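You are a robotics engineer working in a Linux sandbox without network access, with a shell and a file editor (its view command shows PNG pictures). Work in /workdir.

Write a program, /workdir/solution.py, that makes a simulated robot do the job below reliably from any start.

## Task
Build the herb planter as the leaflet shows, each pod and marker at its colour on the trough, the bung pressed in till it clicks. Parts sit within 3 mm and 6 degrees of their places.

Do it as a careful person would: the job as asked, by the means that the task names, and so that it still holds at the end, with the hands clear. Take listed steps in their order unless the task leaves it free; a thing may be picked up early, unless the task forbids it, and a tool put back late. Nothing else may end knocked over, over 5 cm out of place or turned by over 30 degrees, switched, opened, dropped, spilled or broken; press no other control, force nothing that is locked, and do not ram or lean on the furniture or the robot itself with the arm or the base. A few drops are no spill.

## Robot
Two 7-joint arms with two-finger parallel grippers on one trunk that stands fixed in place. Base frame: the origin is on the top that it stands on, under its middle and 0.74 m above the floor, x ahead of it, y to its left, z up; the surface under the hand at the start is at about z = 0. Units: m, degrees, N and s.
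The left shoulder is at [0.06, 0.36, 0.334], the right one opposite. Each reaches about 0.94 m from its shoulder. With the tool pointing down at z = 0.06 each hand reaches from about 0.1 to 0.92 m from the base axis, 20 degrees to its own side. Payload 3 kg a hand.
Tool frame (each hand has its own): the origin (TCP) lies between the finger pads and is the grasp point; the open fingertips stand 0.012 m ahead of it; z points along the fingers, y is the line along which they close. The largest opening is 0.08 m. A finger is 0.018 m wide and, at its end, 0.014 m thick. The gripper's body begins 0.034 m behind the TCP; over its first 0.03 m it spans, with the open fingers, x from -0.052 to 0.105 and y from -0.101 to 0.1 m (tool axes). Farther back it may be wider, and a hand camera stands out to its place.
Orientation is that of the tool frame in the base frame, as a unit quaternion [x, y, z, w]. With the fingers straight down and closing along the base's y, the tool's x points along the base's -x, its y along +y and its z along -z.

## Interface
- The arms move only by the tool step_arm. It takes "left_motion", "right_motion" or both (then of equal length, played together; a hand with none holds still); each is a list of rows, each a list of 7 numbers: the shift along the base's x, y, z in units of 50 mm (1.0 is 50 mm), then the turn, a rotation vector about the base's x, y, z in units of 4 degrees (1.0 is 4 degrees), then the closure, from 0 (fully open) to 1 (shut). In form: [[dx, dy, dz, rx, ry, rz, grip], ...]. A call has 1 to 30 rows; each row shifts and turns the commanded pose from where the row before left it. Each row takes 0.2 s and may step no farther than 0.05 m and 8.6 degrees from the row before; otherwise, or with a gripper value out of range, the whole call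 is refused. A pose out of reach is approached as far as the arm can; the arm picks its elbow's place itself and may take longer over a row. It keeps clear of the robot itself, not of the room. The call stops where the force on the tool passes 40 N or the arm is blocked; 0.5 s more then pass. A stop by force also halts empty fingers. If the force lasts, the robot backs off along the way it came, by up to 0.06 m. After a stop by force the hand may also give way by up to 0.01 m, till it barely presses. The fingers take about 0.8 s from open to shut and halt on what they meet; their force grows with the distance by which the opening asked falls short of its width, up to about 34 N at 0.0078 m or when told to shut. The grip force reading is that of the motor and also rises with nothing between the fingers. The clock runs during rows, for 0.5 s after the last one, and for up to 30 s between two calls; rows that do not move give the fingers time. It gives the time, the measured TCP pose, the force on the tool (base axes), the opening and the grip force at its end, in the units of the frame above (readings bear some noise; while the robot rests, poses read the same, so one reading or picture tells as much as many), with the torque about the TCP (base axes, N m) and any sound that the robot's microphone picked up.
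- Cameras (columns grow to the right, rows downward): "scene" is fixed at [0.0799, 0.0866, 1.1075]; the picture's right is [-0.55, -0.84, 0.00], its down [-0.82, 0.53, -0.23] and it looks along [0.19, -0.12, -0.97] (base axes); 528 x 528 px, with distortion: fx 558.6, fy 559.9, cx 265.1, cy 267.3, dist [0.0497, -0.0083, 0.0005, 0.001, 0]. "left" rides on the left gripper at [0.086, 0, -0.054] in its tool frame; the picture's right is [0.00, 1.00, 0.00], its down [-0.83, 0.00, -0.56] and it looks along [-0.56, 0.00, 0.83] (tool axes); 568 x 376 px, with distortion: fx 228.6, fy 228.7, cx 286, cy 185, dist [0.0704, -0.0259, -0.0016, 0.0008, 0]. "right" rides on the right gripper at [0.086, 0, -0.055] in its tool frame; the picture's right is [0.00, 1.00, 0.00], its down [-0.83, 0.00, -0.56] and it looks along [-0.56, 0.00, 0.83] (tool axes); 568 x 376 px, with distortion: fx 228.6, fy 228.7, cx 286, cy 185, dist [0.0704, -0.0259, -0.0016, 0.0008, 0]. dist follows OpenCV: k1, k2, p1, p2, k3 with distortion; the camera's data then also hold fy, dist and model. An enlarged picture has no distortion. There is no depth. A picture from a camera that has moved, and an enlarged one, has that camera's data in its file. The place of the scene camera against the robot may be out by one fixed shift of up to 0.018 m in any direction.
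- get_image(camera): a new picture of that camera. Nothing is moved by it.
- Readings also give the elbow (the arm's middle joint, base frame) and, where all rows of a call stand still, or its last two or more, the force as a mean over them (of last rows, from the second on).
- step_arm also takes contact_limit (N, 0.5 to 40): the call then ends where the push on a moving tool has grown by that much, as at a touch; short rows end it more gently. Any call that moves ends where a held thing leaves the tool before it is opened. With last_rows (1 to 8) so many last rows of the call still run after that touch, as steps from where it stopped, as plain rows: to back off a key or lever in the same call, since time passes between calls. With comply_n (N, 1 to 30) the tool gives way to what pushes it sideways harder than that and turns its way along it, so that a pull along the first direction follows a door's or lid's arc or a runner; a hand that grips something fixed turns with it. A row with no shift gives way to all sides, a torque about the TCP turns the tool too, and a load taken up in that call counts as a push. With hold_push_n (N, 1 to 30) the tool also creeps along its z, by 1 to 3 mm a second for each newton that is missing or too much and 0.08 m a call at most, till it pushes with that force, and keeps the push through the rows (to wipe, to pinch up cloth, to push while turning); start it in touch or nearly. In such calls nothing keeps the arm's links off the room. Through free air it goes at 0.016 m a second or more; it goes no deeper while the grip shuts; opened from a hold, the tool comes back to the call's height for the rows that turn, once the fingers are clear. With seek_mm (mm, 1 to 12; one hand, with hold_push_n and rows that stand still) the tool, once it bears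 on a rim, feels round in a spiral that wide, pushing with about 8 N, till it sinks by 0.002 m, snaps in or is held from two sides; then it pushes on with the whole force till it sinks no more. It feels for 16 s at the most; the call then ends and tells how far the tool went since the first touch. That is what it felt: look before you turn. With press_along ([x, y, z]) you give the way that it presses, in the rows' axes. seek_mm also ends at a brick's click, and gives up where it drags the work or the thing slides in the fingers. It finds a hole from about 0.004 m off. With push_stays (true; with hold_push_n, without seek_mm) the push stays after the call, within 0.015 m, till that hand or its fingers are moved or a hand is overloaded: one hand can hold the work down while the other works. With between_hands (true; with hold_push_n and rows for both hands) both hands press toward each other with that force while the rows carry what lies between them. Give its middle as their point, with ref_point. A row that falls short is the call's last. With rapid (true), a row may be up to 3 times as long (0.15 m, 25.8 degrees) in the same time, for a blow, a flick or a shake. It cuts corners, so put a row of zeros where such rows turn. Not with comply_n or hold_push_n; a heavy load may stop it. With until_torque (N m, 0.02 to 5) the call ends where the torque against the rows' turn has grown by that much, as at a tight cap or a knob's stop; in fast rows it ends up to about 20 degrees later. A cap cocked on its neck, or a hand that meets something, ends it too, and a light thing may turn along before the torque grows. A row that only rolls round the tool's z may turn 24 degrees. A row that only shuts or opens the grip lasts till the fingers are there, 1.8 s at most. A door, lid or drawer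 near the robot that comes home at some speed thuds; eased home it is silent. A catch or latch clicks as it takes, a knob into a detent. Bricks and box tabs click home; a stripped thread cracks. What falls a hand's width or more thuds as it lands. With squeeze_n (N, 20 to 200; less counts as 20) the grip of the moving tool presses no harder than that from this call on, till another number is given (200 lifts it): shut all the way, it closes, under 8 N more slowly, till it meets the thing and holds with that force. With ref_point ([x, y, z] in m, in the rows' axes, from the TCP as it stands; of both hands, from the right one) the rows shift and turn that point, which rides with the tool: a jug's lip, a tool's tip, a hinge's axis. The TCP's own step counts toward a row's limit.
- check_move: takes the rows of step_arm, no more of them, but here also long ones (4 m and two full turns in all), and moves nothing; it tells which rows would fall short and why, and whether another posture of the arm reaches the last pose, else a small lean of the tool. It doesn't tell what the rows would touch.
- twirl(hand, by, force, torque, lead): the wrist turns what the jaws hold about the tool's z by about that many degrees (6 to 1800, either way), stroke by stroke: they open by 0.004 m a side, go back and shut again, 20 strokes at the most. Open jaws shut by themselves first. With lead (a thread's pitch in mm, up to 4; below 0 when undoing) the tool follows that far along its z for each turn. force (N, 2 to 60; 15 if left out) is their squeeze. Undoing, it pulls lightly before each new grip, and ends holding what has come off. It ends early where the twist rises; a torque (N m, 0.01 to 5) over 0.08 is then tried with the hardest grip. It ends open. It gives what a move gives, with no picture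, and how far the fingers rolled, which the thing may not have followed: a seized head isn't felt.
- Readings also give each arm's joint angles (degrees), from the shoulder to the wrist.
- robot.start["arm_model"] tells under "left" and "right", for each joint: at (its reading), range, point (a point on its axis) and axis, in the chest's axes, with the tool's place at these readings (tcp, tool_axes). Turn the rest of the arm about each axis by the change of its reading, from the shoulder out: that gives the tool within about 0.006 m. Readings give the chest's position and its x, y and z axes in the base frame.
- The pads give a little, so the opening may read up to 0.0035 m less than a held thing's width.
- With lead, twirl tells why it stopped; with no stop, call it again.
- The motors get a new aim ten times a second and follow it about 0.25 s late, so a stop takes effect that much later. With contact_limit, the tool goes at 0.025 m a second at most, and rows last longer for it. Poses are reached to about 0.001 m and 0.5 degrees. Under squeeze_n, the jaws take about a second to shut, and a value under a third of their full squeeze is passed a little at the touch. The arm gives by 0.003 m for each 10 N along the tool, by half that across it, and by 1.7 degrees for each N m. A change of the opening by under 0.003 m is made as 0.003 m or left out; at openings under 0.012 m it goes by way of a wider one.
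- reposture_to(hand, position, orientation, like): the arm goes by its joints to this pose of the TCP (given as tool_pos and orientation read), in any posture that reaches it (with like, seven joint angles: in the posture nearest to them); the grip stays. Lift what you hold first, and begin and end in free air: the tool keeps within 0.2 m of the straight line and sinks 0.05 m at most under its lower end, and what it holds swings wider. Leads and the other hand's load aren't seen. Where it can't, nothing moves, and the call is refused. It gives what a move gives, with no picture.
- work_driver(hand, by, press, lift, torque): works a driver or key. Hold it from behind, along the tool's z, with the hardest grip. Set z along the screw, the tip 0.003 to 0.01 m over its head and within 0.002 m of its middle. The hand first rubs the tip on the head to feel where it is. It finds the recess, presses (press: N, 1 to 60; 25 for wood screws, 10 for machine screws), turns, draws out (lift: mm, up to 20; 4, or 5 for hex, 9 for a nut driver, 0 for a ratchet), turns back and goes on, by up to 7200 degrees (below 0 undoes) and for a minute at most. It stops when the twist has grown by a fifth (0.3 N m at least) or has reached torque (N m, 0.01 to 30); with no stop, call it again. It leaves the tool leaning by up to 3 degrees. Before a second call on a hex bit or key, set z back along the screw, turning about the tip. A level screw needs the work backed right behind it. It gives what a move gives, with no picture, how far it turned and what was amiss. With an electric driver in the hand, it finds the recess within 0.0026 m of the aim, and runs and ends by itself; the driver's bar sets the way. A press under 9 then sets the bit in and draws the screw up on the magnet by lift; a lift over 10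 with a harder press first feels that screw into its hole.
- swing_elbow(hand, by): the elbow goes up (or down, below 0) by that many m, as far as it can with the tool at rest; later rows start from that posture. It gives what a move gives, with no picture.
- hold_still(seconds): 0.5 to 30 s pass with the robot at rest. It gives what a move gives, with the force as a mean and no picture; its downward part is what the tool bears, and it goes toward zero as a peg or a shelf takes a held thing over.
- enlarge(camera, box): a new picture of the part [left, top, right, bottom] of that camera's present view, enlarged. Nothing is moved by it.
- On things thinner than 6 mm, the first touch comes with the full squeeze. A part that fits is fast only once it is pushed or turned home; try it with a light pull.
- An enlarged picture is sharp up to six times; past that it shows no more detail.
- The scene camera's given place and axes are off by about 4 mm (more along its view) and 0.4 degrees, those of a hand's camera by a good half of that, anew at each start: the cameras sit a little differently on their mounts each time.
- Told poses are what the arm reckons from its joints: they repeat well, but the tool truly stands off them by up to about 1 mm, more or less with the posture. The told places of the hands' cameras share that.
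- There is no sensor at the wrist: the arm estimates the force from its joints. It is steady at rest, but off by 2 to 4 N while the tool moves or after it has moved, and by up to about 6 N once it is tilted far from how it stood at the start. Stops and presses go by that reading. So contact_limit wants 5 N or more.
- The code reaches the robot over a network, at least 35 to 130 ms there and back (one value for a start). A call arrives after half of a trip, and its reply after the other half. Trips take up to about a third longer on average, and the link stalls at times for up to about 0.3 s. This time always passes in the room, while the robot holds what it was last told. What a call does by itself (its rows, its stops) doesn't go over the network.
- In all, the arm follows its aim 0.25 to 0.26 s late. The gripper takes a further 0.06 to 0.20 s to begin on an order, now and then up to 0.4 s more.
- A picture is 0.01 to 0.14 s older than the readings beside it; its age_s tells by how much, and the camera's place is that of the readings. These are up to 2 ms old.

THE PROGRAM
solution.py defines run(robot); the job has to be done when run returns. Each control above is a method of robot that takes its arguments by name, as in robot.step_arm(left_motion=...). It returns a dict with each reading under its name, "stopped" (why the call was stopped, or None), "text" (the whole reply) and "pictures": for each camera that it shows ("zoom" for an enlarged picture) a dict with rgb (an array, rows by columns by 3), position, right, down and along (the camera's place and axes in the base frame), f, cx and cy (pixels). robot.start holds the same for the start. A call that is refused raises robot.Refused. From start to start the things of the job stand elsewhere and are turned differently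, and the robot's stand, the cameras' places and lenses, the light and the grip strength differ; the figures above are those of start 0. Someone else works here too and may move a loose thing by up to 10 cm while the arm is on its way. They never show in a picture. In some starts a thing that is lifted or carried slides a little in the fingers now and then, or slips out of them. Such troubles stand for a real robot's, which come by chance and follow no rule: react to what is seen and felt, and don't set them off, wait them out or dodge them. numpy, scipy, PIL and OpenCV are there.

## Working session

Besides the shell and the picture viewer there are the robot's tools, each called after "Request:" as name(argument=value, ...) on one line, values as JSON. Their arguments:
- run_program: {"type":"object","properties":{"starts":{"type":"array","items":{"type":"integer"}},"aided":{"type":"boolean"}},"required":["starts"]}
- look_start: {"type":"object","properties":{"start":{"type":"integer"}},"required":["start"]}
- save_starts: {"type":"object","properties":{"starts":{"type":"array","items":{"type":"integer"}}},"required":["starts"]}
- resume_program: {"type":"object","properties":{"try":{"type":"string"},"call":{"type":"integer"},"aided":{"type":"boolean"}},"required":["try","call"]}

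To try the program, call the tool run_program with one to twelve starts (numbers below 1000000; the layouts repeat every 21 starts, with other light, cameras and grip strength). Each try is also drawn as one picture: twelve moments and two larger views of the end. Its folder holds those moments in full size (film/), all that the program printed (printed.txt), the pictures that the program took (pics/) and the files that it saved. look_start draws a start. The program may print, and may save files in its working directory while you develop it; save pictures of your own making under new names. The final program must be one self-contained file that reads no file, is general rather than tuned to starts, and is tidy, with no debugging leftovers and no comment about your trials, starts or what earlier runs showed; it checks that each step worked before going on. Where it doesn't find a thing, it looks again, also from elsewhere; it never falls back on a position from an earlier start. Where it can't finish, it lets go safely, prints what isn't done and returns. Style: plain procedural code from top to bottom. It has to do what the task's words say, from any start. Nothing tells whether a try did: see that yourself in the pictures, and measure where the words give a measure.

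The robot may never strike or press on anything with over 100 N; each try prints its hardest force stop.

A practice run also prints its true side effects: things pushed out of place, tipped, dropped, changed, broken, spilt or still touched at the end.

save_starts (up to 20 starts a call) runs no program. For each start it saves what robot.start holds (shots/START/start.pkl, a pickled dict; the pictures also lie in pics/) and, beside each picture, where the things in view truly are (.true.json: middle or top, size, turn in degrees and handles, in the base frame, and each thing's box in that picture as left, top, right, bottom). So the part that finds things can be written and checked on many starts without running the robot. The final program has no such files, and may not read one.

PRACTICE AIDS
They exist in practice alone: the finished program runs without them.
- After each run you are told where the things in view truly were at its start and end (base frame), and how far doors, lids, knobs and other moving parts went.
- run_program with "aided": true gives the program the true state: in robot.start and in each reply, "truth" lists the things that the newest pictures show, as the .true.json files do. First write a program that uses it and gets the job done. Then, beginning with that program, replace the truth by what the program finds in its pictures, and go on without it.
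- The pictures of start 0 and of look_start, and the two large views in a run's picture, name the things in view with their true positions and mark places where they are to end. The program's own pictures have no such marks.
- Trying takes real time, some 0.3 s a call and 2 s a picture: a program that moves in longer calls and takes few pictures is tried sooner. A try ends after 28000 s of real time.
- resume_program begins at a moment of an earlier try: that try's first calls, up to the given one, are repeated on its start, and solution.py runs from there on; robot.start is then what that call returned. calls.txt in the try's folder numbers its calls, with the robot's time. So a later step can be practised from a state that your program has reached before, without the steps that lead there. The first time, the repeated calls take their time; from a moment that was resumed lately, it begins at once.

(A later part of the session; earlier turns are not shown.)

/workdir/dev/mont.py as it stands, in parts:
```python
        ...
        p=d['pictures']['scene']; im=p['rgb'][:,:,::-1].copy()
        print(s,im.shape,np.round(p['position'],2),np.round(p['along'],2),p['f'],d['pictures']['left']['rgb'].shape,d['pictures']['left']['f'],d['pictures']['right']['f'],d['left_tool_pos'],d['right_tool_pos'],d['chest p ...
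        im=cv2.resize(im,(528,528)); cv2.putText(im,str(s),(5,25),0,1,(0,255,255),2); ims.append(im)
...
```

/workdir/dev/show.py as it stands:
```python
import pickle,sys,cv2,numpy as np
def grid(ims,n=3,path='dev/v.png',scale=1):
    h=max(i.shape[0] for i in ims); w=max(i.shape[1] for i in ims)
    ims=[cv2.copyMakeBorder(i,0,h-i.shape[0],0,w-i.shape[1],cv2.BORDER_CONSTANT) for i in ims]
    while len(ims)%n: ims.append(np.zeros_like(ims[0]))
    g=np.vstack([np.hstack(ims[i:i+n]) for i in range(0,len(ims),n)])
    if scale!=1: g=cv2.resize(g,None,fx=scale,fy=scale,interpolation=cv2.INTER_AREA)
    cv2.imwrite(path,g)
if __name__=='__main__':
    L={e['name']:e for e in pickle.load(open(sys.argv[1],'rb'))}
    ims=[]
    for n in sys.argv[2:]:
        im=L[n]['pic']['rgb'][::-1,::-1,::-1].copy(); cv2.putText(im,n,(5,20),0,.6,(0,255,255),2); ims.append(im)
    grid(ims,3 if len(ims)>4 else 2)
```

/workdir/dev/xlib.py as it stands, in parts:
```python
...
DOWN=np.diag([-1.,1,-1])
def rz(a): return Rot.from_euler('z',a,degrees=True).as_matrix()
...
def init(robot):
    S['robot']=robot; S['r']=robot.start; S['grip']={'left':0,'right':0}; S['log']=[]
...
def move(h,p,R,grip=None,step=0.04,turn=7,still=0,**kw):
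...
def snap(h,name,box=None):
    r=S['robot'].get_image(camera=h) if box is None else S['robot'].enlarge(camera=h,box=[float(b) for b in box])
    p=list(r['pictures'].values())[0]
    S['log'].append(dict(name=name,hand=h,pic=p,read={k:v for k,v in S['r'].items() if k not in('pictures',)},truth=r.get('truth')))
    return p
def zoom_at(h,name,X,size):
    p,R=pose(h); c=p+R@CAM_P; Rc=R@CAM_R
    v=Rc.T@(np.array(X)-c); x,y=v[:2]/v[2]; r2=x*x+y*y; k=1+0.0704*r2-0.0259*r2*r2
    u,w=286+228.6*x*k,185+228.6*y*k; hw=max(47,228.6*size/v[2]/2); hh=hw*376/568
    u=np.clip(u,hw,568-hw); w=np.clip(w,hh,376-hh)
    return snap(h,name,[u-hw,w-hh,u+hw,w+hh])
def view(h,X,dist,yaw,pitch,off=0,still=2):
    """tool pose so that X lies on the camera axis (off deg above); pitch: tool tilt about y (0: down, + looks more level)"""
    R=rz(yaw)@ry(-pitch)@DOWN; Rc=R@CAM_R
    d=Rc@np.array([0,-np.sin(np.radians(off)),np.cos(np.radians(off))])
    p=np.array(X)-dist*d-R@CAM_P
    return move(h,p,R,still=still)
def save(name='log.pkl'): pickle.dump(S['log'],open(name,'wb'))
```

View /workdir/dev/v.png

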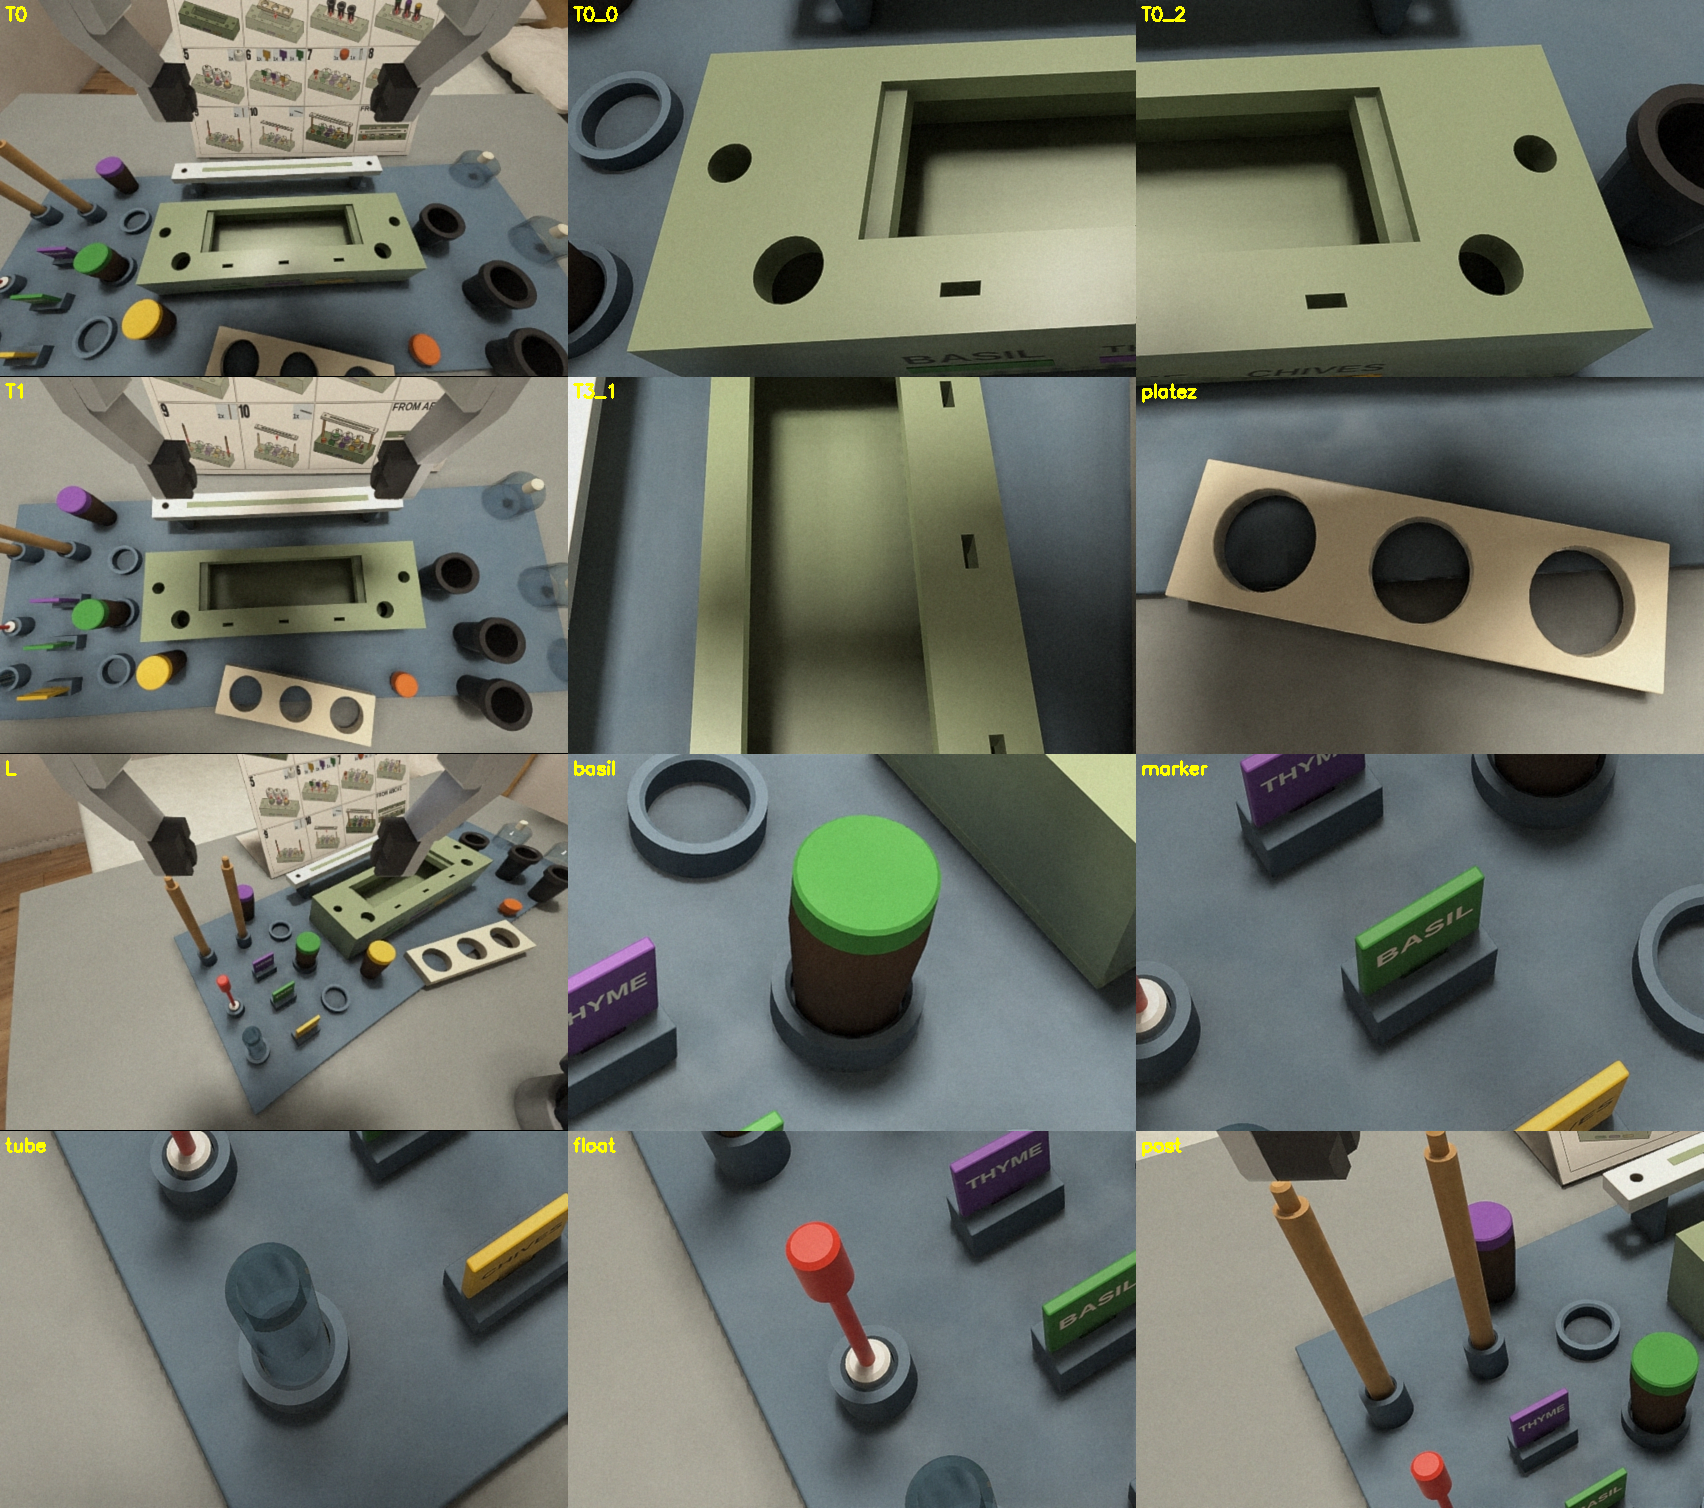

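```bash
cd /workdir; cat > dev/e2.py <<'E'
def run(robot):
    init(robot); t0=time.time()
    T=np.array([0.348,-0.083,0.072])
    # the hand seen by the other hand
    H=np.array([0.5,-0.15,0.42])
    move('right',H,DOWN)
    view('left',H+[0,0,0.06],0.45,-90,56,15)
    for i,yaw in enumerate([0,90]):
        move('right',H,rz(yaw)@DOWN,still=2)
        snap('left',f'H{i}'); zoom_at('left',f'H{i}z',H+[0,0,0.09],0.46); zoom_at('left',f'H{i}f',H+[0,0,0.02],0.16)
    move('right',H,DOWN,grip=1,still=5); zoom_at('left','H2f',H+[0,0,0.02],0.16)
    move('right',H,rz(90)@DOWN,grip=1,still=2); zoom_at('left','H3f',H+[0,0,0.02],0.16)
    move('right',H,DOWN,grip=0,still=5)
    move('right',[0.45,-0.6,0.35],DOWN)
    h='left'
    move(h,[0.4,0.1,0.35],DOWN)
    view(h,T+[-0.05,0,-0.03],0.25,0,15,15); snap(h,'F'); zoom_at(h,'Fz',T+[-0.05,0,-0.03],0.25)
    B=T+rz(-87)@[0,0.1,-0.03]
    view(h,B,0.3,0,-10,20); snap(h,'B')
    for j,u in enumerate([-0.12,0.12]): zoom_at(h,f'B{j}',B+rz(-87)@[u,0,0],0.15)
    view(h,B+[0,0.1,0],0.3,-60,10,15); snap(h,'B2'); zoom_at(h,'B2z',B+rz(-87)@[-0.12,0,0],0.17)
    move(h,[0.4,0.3,0.35],DOWN)
    h='right'
    for i,(yaw,pitch) in enumerate([(90,-10),(70,25)]):
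        view(h,[0.33,-0.38,0.03],0.26,yaw,pitch,15); snap(h,f'R{i}')
        for nm,X,s in [('basket',[0.291,-0.34,0.038],.13),('dome',[0.358,-0.452,0.037],.13),('dome2',[0.258,-0.475,0.037],.13),('bung',[0.22,-0.255,0.02],.1)]:
            zoom_at(h,nm+str(i),X,s)
    save()
E
cat dev/xlib.py dev/e2.py > solution.py
```

```text
(no output)
```

Request:
run_program(starts=[0], aided=true)

```text
start 0: the program ran to its end; ended at 46 s after 40 calls; force stops 0; side effects: none; picture: runs/005_start0/film.png
truly, at the start (base frame, m): herb planter trough middle [0.348, -0.083, 0.041], turned -87.0 degrees; pot plate middle [0.204, -0.101, 0.018], turned 79.0 degrees; pot basket middle [0.291, -0.34, 0.038], turned -77.0 degrees; seedling dome middle [0.258, -0.475, 0.037], turned 178.0 degrees; basil pod middle [0.319, 0.141, 0.042], turned -87.0 degrees; basil marker middle [0.28, 0.204, 0.034], turned -87.0 degrees; pot basket middle [0.221, -0.335, 0.038], turned 93.0 degrees; seedling dome middle [0.358, -0.452, 0.037], turned -9.0 degrees; thyme pod middle [0.46, 0.18, 0.042], turned -155.0 degrees; thyme marker middle [0.335, 0.207, 0.034], turned -87.0 degrees; pot basket middle [0.37, -0.299, 0.038], turned 141.0 degrees; seedling dome middle [0.489, -0.418, 0.037], turned -102.0 degrees; chives pod middle [0.254, 0.062, 0.042], turned -102.0 degrees; chives marker middle [0.225, 0.201, 0.034], turned -87.0 degrees; gauge tube middle [0.237, 0.267, 0.052], turned -87.0 degrees; level float middle [0.302, 0.27, 0.06], turned -87.0 degrees
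truly, at the end (base frame, m): herb planter trough middle [0.348, -0.083, 0.041], turned -87.0 degrees; pot plate middle [0.204, -0.101, 0.018], turned 79.0 degrees; pot basket middle [0.291, -0.34, 0.038], turned -77.0 degrees; seedling dome middle [0.258, -0.475, 0.037], turned 178.0 degrees; basil pod middle [0.319, 0.141, 0.042], turned -87.0 degrees; basil marker middle [0.28, 0.204, 0.034], turned -87.0 degrees; pot basket middle [0.221, -0.335, 0.038], turned 93.0 degrees; seedling dome middle [0.358, -0.452, 0.037], turned -9.0 degrees; thyme pod middle [0.46, 0.18, 0.042], turned -155.0 degrees; thyme marker middle [0.335, 0.207, 0.034], turned -87.0 degrees; pot basket middle [0.37, -0.299, 0.038], turned 141.0 degrees; seedling dome middle [0.489, -0.418, 0.037], turned -102.0 degrees; chives pod middle [0.254, 0.062, 0.042], turned -102.0 degrees; chives marker middle [0.225, 0.201, 0.034], turned -87.0 degrees; gauge tube middle [0.237, 0.267, 0.052], turned -87.0 degrees; level float middle [0.302, 0.27, 0.06], turned -87.0 degrees
t 1.3 right err [-0.3 -0.2 -0.3] [ 0.2  0.  -0.1] q [24.3, -13.3, 1.1, 120.4, 0.4, 72.9, 25.3] F [-0.8, 0.5, -1.0] open 0.0799
t 5.3 left err [ 0.3 -0.2 -0.5] [-0.1  0.1  0. ] q [26.7, -21.8, -20.5, 109.4, 48.3, 84.5, -84.8] F [1.9, 1.5, -3.4] open 0.0799
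t 6.4 right err [0.  0.2 0.6] [ 0.1  0.  -0.1] q [24.3, -13.2, 1.1, 120.1, 0.4, 73.0, 25.3] F [-0.6, 0.8, -0.9] open 0.0799
t 10.2 right err [0.1 0.2 0.2] [ 0.2 -0.2  0.1] q [31.7, -13.4, -5.6, 120.4, -1.3, 72.7, -63.5] F [-0.1, -0.1, 1.2] open 0.0799
t 14.6 right err [ 0.1 -0.2  0.4] [-0.2  0.2  0.3] q [22.4, -13.0, 2.8, 119.9, 0.5, 73.4, 24.7] F [-0.1, 1.0, 0.2] open 0.0
t 18.2 right err [ 0.  -0.1  0.3] [ 0.   0.3 -0.2] q [29.8, -13.1, -4.0, 119.9, -0.8, 73.4, -63.7] F [-0.3, 1.4, 0.8] open 0.0
t 22.4 right err [ 0.  -0.3  0.3] [-0.2  0.1  0.1] q [24.4, -13.1, 1.0, 120.0, 0.1, 73.3, 25.3] F [0.2, 1.1, 0.5] open 0.0799
t 25.5 right err [ 0.2 -0.2 -0.8] [-0.2  0.1  0.1] q [4.7, -19.6, -33.6, 133.4, -12.2, 63.6, -22.0] F [-0.8, 1.2, 0.3] open 0.0799
t 29.1 left err [ 0.   0.  -0.3] [0.3 0.1 0.5] q [0.6, -25.9, 33.5, 138.1, 15.3, 65.1, 25.3] F [0.2, 2.3, 0.5] open 0.0799
t 31.5 left err [-0.3  0.1  0.5] [-0.2 -0.2 -0.6] q [-10.5, -18.6, 81.1, 142.9, 7.4, 34.9, 64.5] F [0.4, 2.1, -0.7] open 0.0799
t 34.0 left err [ 0.7 -0.3 -0.1] [-0.1  0.3  0.1] q [-91.5, -31.6, 124.6, 97.2, 32.7, 75.6, 24.0] F [-2.4, 0.1, -0.4] open 0.0799
t 37.1 left err [-0.   0.3 -0.1] [-0.1 -0.5  0. ] q [-83.3, 24.4, 120.7, 145.6, -27.3, 40.3, -2.1] F [0.4, 0.2, 0.7] open 0.0799
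t 39.6 left err [-0.4  0.6 -0.5] [-0.5  0.1  0.1] q [-124.1, 49.4, 140.8, 149.6, -29.3, 74.5, 36.6] F [1.2, -1.1, 0.3] open 0.0799
t 43.2 right err [-0.5  0.9 -0.1] [ 0.   0.1 -0.2] q [24.8, -44.2, -20.5, 173.6, -29.8, 54.6, -60.9] F [0.3, 0.2, -1.1] open 0.0799
t 45.8 right err [ 0.2 -0.1 -0.3] [0.1 0.2 0. ] q [19.6, -81.3, -77.2, 171.4, -53.4, 71.3, -63.9] F [0.2, 2.7, 1.4] open 0.0799
```

```bash
cd /workdir; python3 dev/show.py runs/005_start0/log.pkl H0z H1z H0f H1f Fz B0 B2z basket0 basket1 dome0 dome1 bung1
```

```text
(no output)
```

View /workdir/dev/v.png

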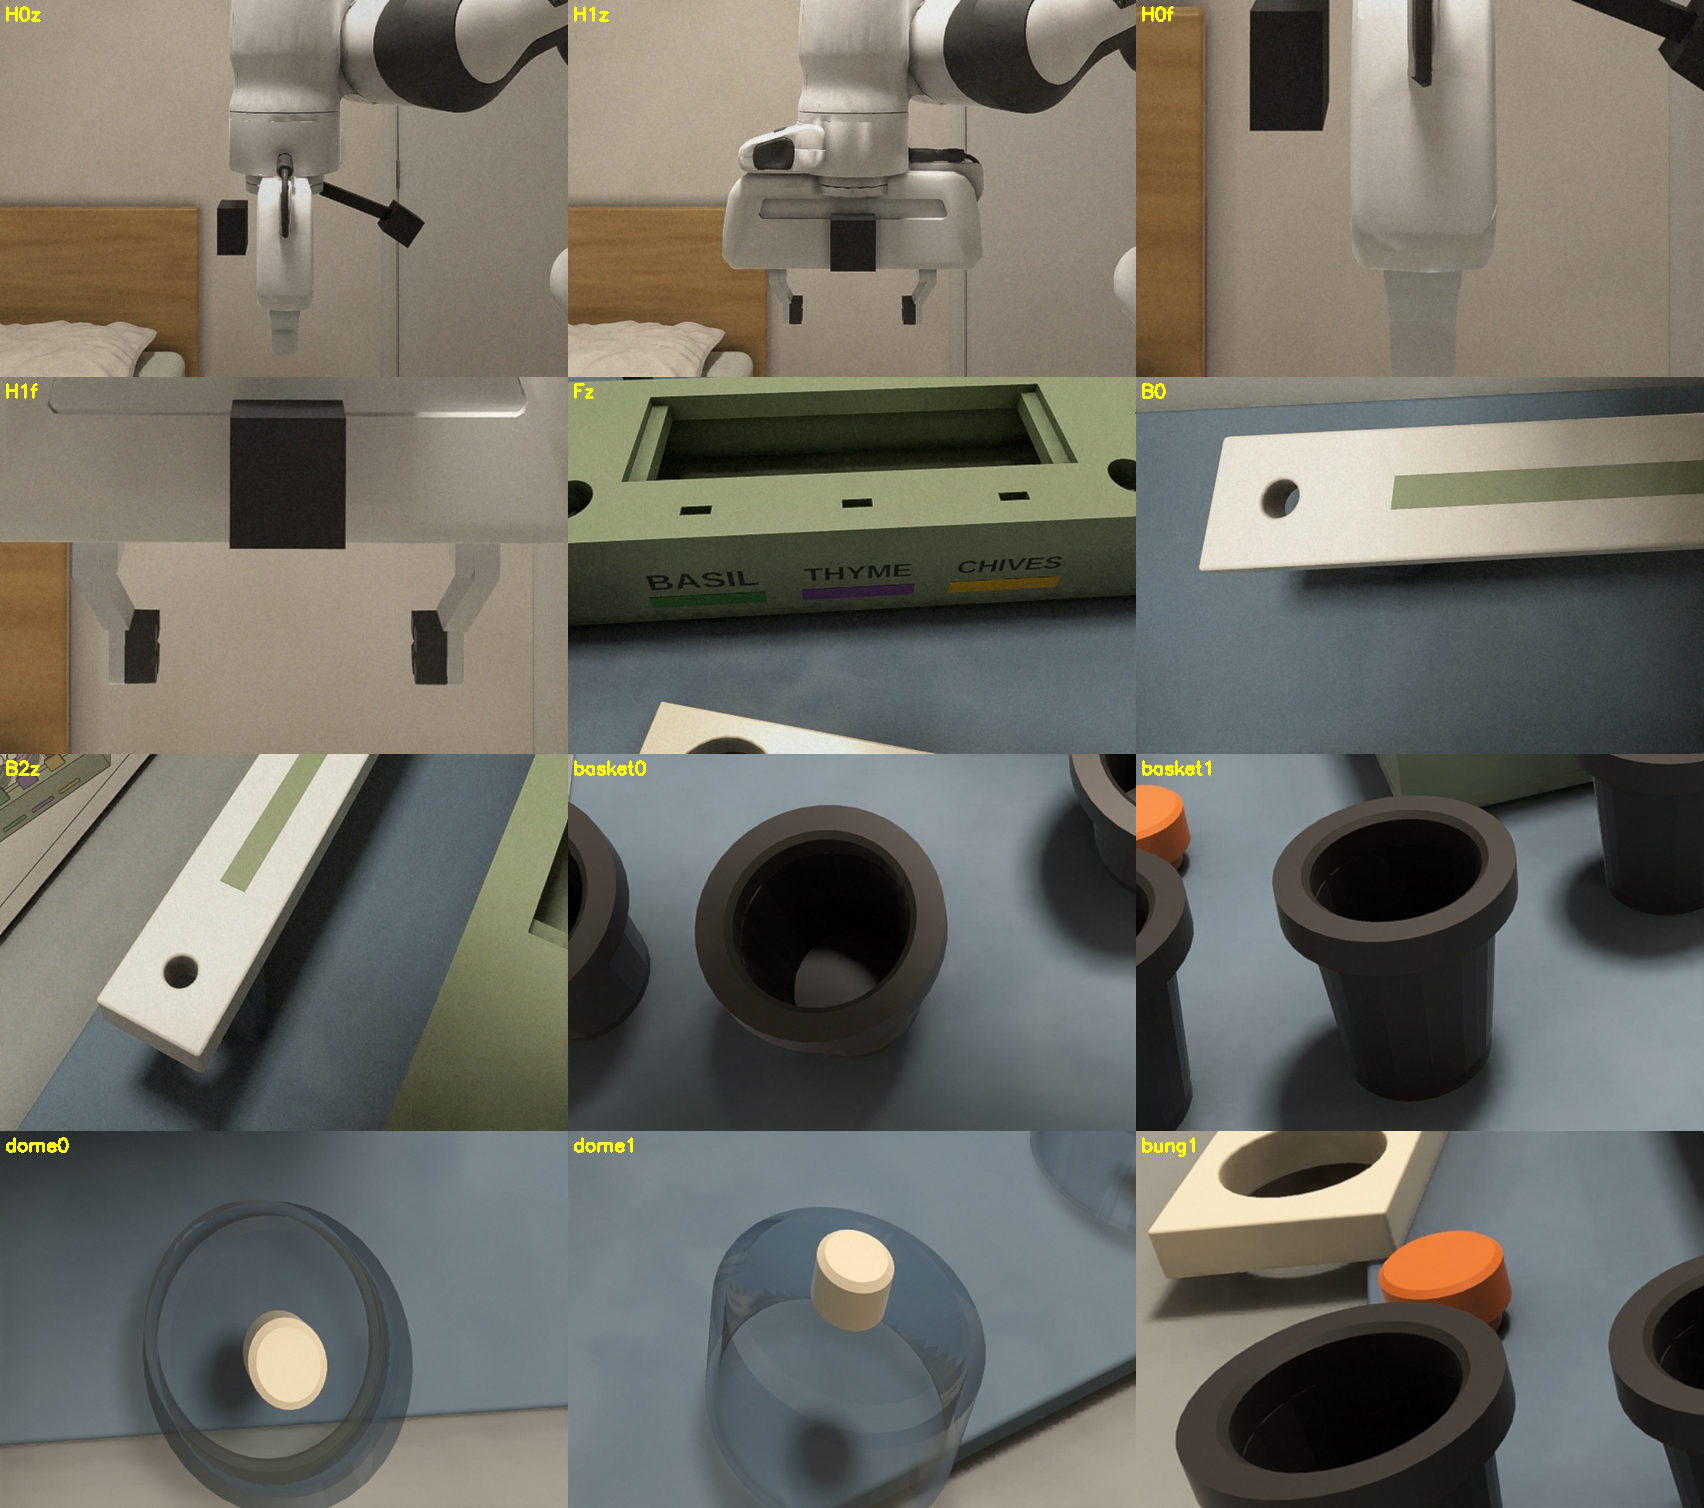

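```bash
cd /workdir; cat > dev/meas.py <<'E'
import numpy as np, cv2, pickle
from scipy.spatial.transform import Rotation as Rot
from scipy.ndimage import map_coordinates
import sys; sys.path.insert(0,'/workdir/dev')
from show import grid
def load(p): return {e['name']:e for e in pickle.load(open(p,'rb'))}
def rz(a): return Rot.from_euler('z',a,degrees=True).as_matrix()
def cam(p,cal=np.zeros(6)):
    R=np.array([p['right'],p['down'],p['along']]).T; R=Rot.from_matrix(R).as_matrix()
    return dict(p=np.array(p['position'])*1000+R@cal[:3],R=R@Rot.from_rotvec(cal[3:],degrees=True).as_matrix(),f=p['f'],fy=p.get('fy',p['f']),cx=p['cx'],cy=p['cy'],dist=p.get('dist'))
def proj(c,X):
    v=(X-c['p'])@c['R']; x=v[...,0]/v[...,2]; y=v[...,1]/v[...,2]
    if c['dist'] is not None:
        k1,k2,p1,p2,k3=c['dist']; r2=np.minimum(x*x+y*y,2.6); k=1+k1*r2+k2*r2*r2
        x,y=x*k+2*p1*x*y+p2*(r2+2*x*x),y*k+p1*(r2+2*y*y)+2*p2*x*y
    return np.stack([c['cx']+c['f']*x,c['cy']+c['fy']*y],-1)
def ray(c,uv):
    uv=np.array(uv,float); return np.stack([(uv[...,0]-c['cx'])/c['f'],(uv[...,1]-c['cy'])/c['fy'],np.ones(uv.shape[:-1])],-1)@c['R'].T
def rectify(p,c,O,U,V,ur,vr,res,gridstep=10):
    u=np.arange(ur[0],ur[1],res); v=np.arange(vr[1],vr[0],-res)
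    X=np.array(O)+u[None,:,None]*np.array(U)+v[:,None,None]*np.array(V)
    q=proj(c,X).astype(np.float32)
    im=cv2.remap(p['rgb'][:,:,::-1].copy(),q[...,0],q[...,1],cv2.INTER_CUBIC)
    if gridstep:
        o=im.copy()
        for a in np.arange(np.ceil(ur[0]/gridstep)*gridstep,ur[1],gridstep):
            x=int(round((a-ur[0])/res)); cv2.line(o,(x,0),(x,im.shape[0]),(0,255,255),1); 
        for a in np.arange(np.ceil(vr[0]/gridstep)*gridstep,vr[1],gridstep):
            y=int(round((vr[1]-a)/res)); cv2.line(o,(0,y),(im.shape[1],y),(0,255,255),1)
        im=cv2.addWeighted(im,.75,o,.25,0)
        for a in np.arange(np.ceil(ur[0]/gridstep/2)*gridstep*2,ur[1],gridstep*2): cv2.putText(im,'%d'%a,(int((a-ur[0])/res)-8,10),0,.35,(0,0,255),1)
        for a in np.arange(np.ceil(vr[0]/gridstep)*gridstep,vr[1],gridstep): cv2.putText(im,'%d'%a,(0,int((vr[1]-a)/res)+4),0,.35,(0,0,255),1)
    return im
def seg(a,b,n=12,m=0.08):
    a=np.array(a,float);b=np.array(b,float);t=np.linspace(m,1-m,n)[:,None]; d=(b-a)/np.linalg.norm(b-a)
    return a+t*(b-a),np.tile(d,(n,1))
def circ(c,r,n=24,a0=0,a1=360):
    t=np.radians(a0+(np.arange(n)+.5)/n*(a1-a0)); return np.array(c)+r*np.stack([np.cos(t),np.sin(t),0*t],1),np.stack([-np.sin(t),np.cos(t),0*t],1)
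def rect(c,a,b,n=12,m=None):
    x,y,z=c; P=[[x-a,y-b,z],[x+a,y-b,z],[x+a,y+b,z],[x-a,y+b,z]]
    return [seg(P[i],P[(i+1)%4],(n if i%2==0 else (m or n))) for i in range(4)]
def cat(L): return np.vstack([l[0] for l in L]),np.vstack([l[1] for l in L])
def search(img,q,n,rng):
    s=np.arange(-rng-1,rng+1.01,0.5); t=np.stack([-n[:,1],n[:,0]],1); pr=0
    for k in (-1.5,0,1.5):
        xy=(q[:,None]+s[None,:,None]*n[:,None]+k*t[:,None]).astype(np.float32)
        pr=pr+cv2.remap(img,xy[...,0],xy[...,1],cv2.INTER_LINEAR,borderMode=cv2.BORDER_REPLICATE)/3
    g=np.linalg.norm(pr[:,2:]-pr[:,:-2],axis=2); s=s[1:-1]
    i=np.argmax((g*np.exp(-.5*(s/rng)**2))[:,1:-1],1)+1; r=np.arange(len(q))
    a,b,c=g[r,i-1],g[r,i],g[r,i+1]; ok=(b>=a)&(b>=c)
    return s[i]+0.25*np.clip((a-c)/(a-2*b+c-1e-9),-2,2),b*ok
def fit(pics,model,x0,sig,ranges=(12,8,5,3,3,2),thr=3,verbose=True):
    """model(x,i)->cam,P,T[,vis]"""
    names=list(x0); x=np.array([x0[k] for k in names],float); xs=x.copy(); sg=np.array([sig.get(k,sig.get('*',5)) for k in names])
    D=lambda x:dict(zip(names,x))
    imgs=[cv2.GaussianBlur(p['rgb'].astype(np.float32),(0,0),0.7) for p in pics]
    for rng in ranges:
        A=[]
        for i,p in enumerate(pics):
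            m=model(D(x),i); c,P,T=m[:3]; q=proj(c,P); t=proj(c,P+.2*T)-q; t/=np.linalg.norm(t,axis=1)[:,None]; n=np.stack([-t[:,1],t[:,0]],1)
            ok=(q[:,0]>4)&(q[:,0]<imgs[i].shape[1]-5)&(q[:,1]>4)&(q[:,1]<imgs[i].shape[0]-5)
            if len(m)>3: ok&=m[3]
            s,g=search(imgs[i],q,n,rng); ok&=g>thr
            A.append((ok,(q+s[:,None]*n)[ok],n[ok]))
        def res(x): 
            o=[]
            for i,(ok,q,n) in enumerate(A):
                m=model(D(x),i); o.append(((proj(m[0],m[1][ok])-q)*n).sum(1))
            return np.concatenate(o)
        r0=res(x); J=np.stack([(res(x+1e-3*e)-r0)/1e-3 for e in np.eye(len(x))],1); dx=0*x
        for it in range(8):
            r=r0+J@dx; w=1/(1+(r/(rng/6+.1))**2)**2/.25
            H=J.T@(J*w[:,None])+np.diag(1/sg**2); dx=dx-np.linalg.solve(H,J.T@(w*r)+(x+dx-xs)/sg**2)
        x=x+dx
    if verbose:
        sd=np.sqrt(np.diag(np.linalg.inv(H)))
        print('n',len(r),'med',np.median(abs(r)).round(2),'inl',(abs(r)<1).mean().round(2),' '.join(f'{k}={v:.2f}'+(f'±{s:.2f}' if s>.05 else '') for k,v,s in zip(names,x,sd)))
    return D(x)
def overlay(p,m,flip=True):
    im=p['rgb'][:,:,::-1].copy(); q=proj(m[0],m[1] if len(m)<4 else m[1][m[3]])
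    for a in q:
        if abs(a).max()<5000: cv2.circle(im,(int(a[0]*16),int(a[1]*16)),14,(255,0,255),-1,cv2.LINE_AA,4)
    return im[::-1,::-1].copy() if flip else im
E
cat > dev/m1.py <<'E'
from meas import *
L=load('runs/004_start0/log.pkl'); R=rz(-87)
ims=[rectify(L[n]['pic'],cam(L[n]['pic']),[348,-83,72],R[:,0],R[:,1],ur,(-60,60),0.25) for n,ur in [('T1_0',(-175,-15)),('T1_2',(15,175))]]
grid(ims,2)
E
cd /workdir; PYTHONPATH=dev python3 dev/m1.py
```

```text
Traceback (most recent call last):
  File "/workdir/dev/m1.py", line 1, in <module>
    from meas import *
  File "/workdir/dev/meas.py", line 1, in <module>
    import numpy as np, cv2, pickle
ModuleNotFoundError: No module named 'cv2'
```

View /workdir/dev/v.png

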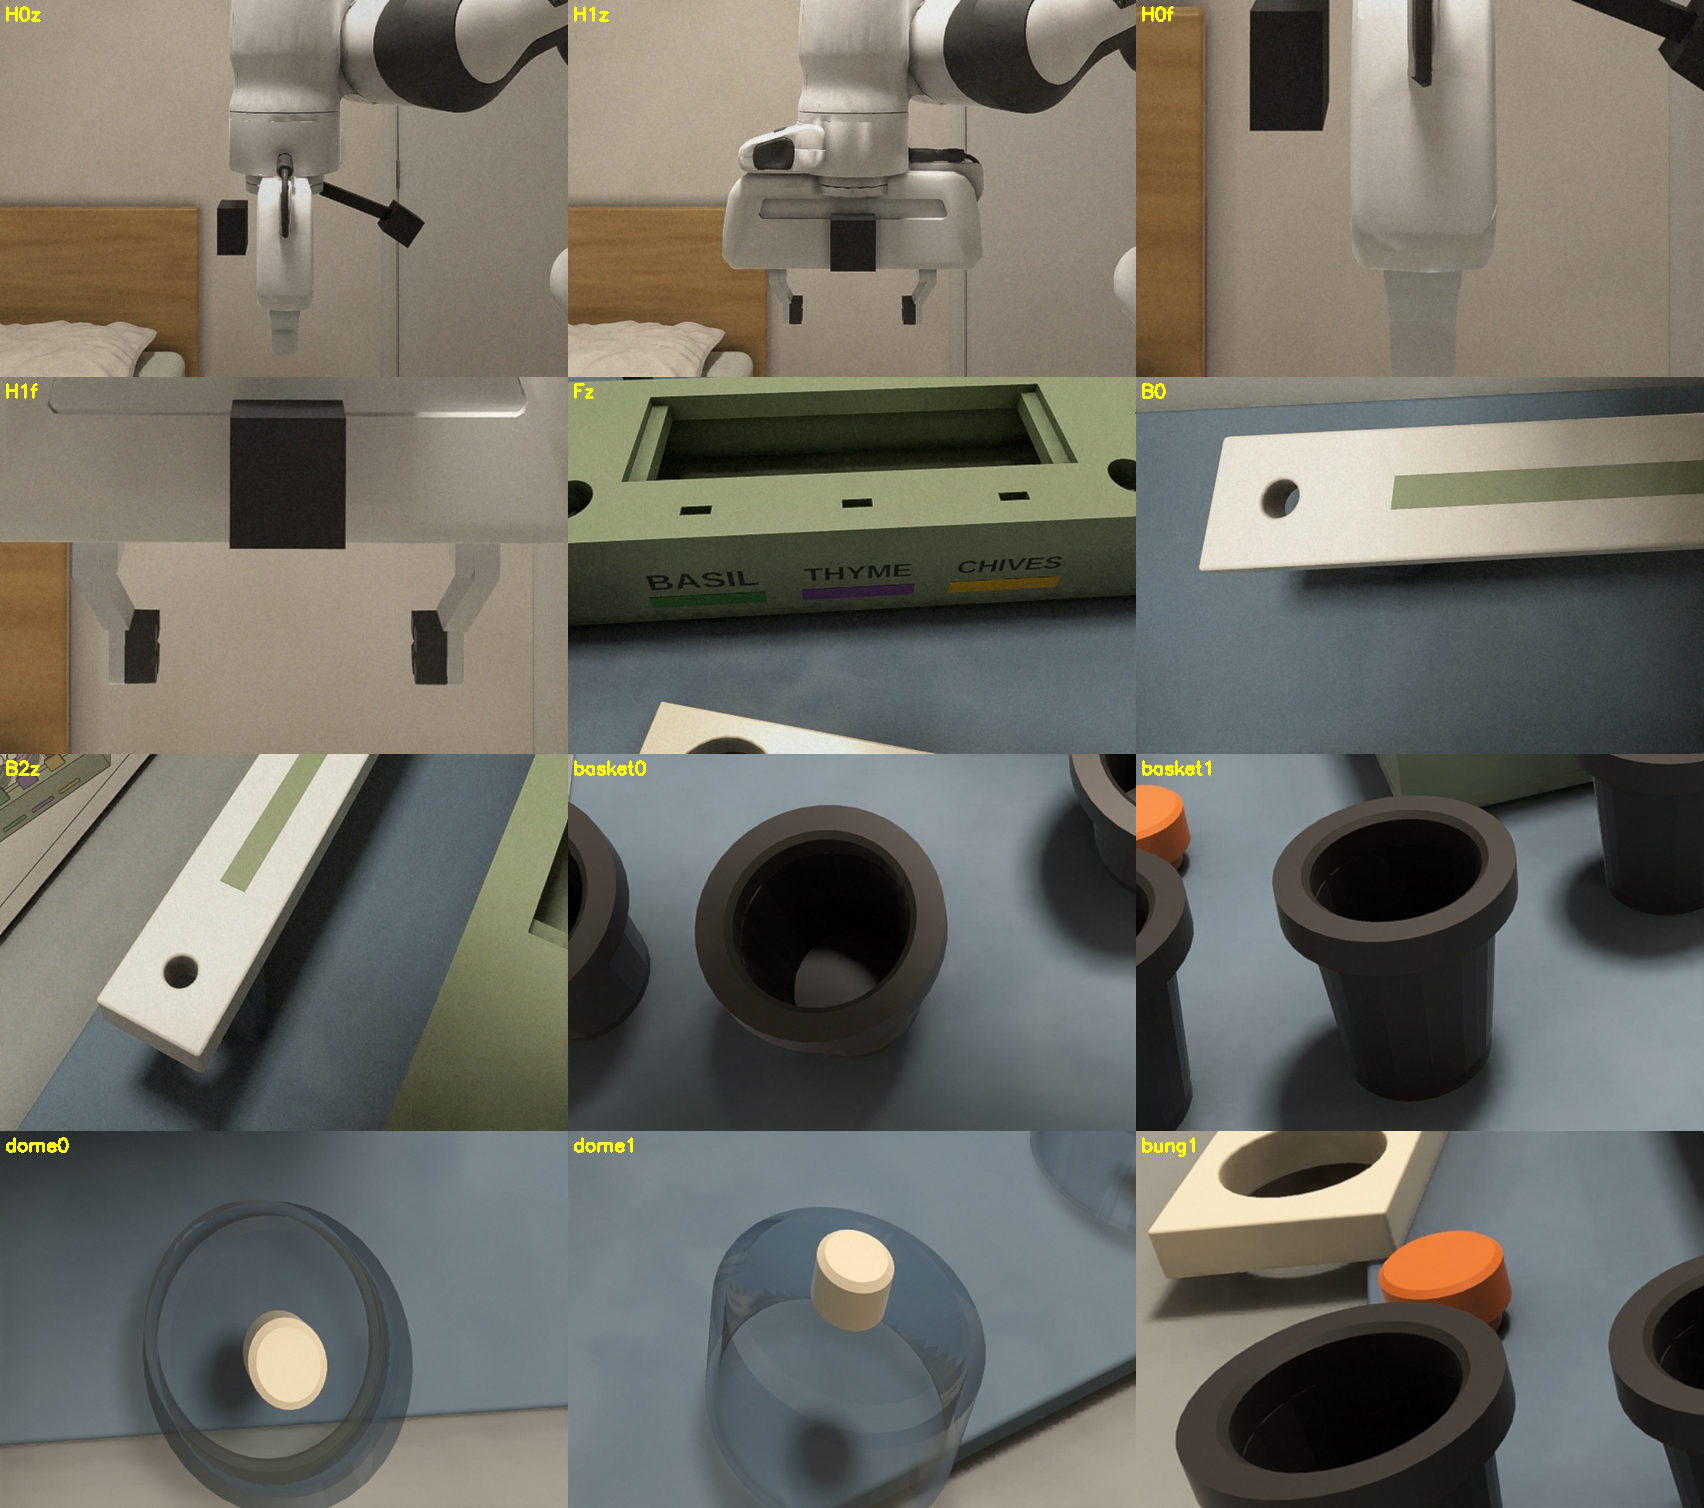

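```bash
cd /workdir; python3 dev/m1.py && echo ok
```

```text
ok
```

View /workdir/dev/v.png

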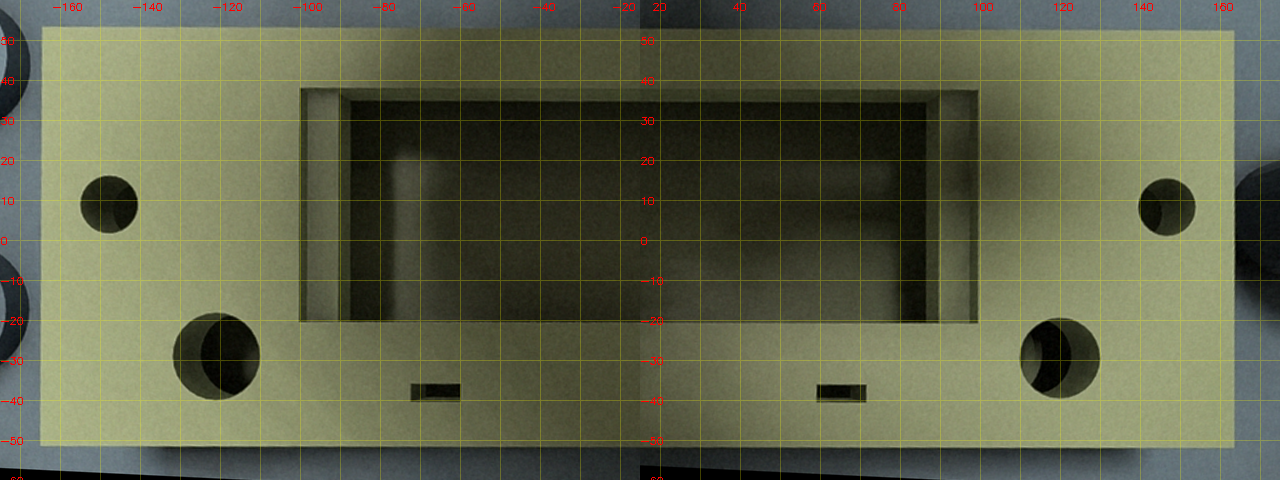

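```bash
cd /workdir; cat > dev/m2.py <<'E'
from meas import *
L=load('runs/004_start0/log.pkl')
names=[f'T{i}_{j}' for i in range(8) for j in range(3)]
pics=[L[n]['pic'] for n in names]
def model(x,i):
    c=cam(pics[i],np.array([x[f'c{k}'] for k in range(6)]))
    E=rect([0,0,0],x['a'],x['b'],30,10)+rect([x['pu'],x['pv'],0],x['pa'],x['pb'],20,8)
    E+=[circ([x['l'],x['lv'],0],x['pr']),circ([x['r'],x['lv'],0],x['pr']),circ([x['bu'],x['bv'],0],x['br']),circ([x['tu'],x['tv'],0],x['tr'])]
    for k in (-1,0,1): E+=rect([k*x['s'],x['sv'],0],x['sa'],x['sb'],5,2)
    P,T=cat(E); R=rz(x['yaw'])
    O=np.array([x['x'],x['y'],x['z']])+np.array([x.get(f'o{i//3}{k}',0) for k in range(3)])
    return c,P@R.T+O,T@R.T
x0=dict(x=348,y=-83,z=72,yaw=-87,**{f'c{k}':0 for k in range(6)},a=165,b=52.5,pu=0,pv=8,pa=100.5,pb=29.5,l=-148,r=148,lv=8,pr=7.2,bu=-121,bv=-30,br=11,tu=121,tv=-30,tr=10,s=66,sv=-38.5,sa=6.25,sb=2.3)
x=fit(pics,model,x0,{'*':3,'c3':.5,'c4':.5,'c5':.5})
x.update({f'o{i}{k}':0 for i in range(8) for k in range(3)})
x=fit(pics,model,x,{'*':3,'c3':.5,'c4':.5,'c5':.5,'a':.001,**{f'o{i}{k}':.3 for i in range(8) for k in range(3)}},(3,2,2))
E
python3 dev/m2.py
```

```text
n 2354 med 0.13 inl 0.98 x=347.66 y=-81.84 z=71.57±0.06 yaw=-87.17 c0=1.60±0.07 c1=-2.02±0.07 c2=-1.40±0.23 c3=-0.23 c4=-0.17 c5=0.02 a=165.12±0.16 b=52.60±0.05 pu=0.03 pv=8.02 pa=100.42±0.10 pb=29.41 l=-148.12±0.15 r=148.07±0.14 lv=8.00 pr=7.18 bu=-121.10±0.12 bv=-30.05 br=10.90 tu=121.10±0.12 tv=-30.03 tr=10.08 s=66.03±0.07 sv=-39.05 sa=6.25 sb=2.25
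n 2458 med 0.09 inl 1.0 x=347.69±0.13 y=-81.91±0.13 z=71.47±0.63 yaw=-87.09±0.06 c0=1.49±0.17 c1=-1.88±0.31 c2=-1.21±0.57 c3=-0.19 c4=-0.14 c5=-0.04±0.06 a=165.12 b=52.59 pu=-0.02 pv=8.02 pa=100.42 pb=29.40 l=-148.11 r=148.06 lv=8.00 pr=7.18 bu=-121.11 bv=-30.05 br=10.90 tu=121.10 tv=-30.03 tr=10.07 s=66.05 sv=-39.04 sa=6.25 sb=2.24 o00=0.03±0.16 o01=0.03±0.14 o02=-0.11±0.11 o10=-0.04±0.23 o11=0.11±0.14 o12=-0.06±0.12 o20=0.05±0.13 o21=0.09±0.14 o22=-0.10±0.11 o30=-0.11±0.15 o31=0.07±0.18 o32=-0.17±0.12 o40=0.04±0.19 o41=-0.06±0.19 o42=0.26±0.11 o50=-0.01±0.15 o51=-0.10±0.19 o52=0.31±0.12 o60=-0.01±0.14 o61=-0.23±0.14 o62=-0.16±0.11 o70=0.04±0.18 o71=0.09±0.18 o72=0.02±0.11
```

```bash
cd /workdir; cat > dev/m3.py <<'E'
from meas import *
L=load('runs/005_start0/log.pkl'); cal=np.array([1.5,-1.9,-1.2,-.19,-.14,-.04])
ims=[]
for n,ax,ur,vr,res,off in [('H0z',0,(-80,140),(-30,260),.5,0),('H1z',1,(-130,130),(-30,260),.5,0),('H1f',1,(-75,75),(-25,60),.2,0)]:
    e=L[n]; R=Rot.from_quat(e['read']['right_orientation']).as_matrix(); O=np.array(e['read']['right_tool_pos'])*1000
    ims.append(rectify(e['pic'],cam(e['pic'],cal),O,R[:,ax],-R[:,2],ur,vr,res))
    print(R.T@(cam(e['pic'],cal)['p']-O))
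h=max(i.shape[0] for i in ims)
cv2.imwrite('dev/v.png',np.hstack([cv2.copyMakeBorder(i,0,h-i.shape[0],0,0,0) for i in ims]))
E
python3 dev/m3.py
```

```text
[  -1.61985326  436.34008525 -172.01593135]
[-436.47501319   -3.49687428 -172.04677114]
[-436.47501319   -3.49687428 -172.04677114]
```

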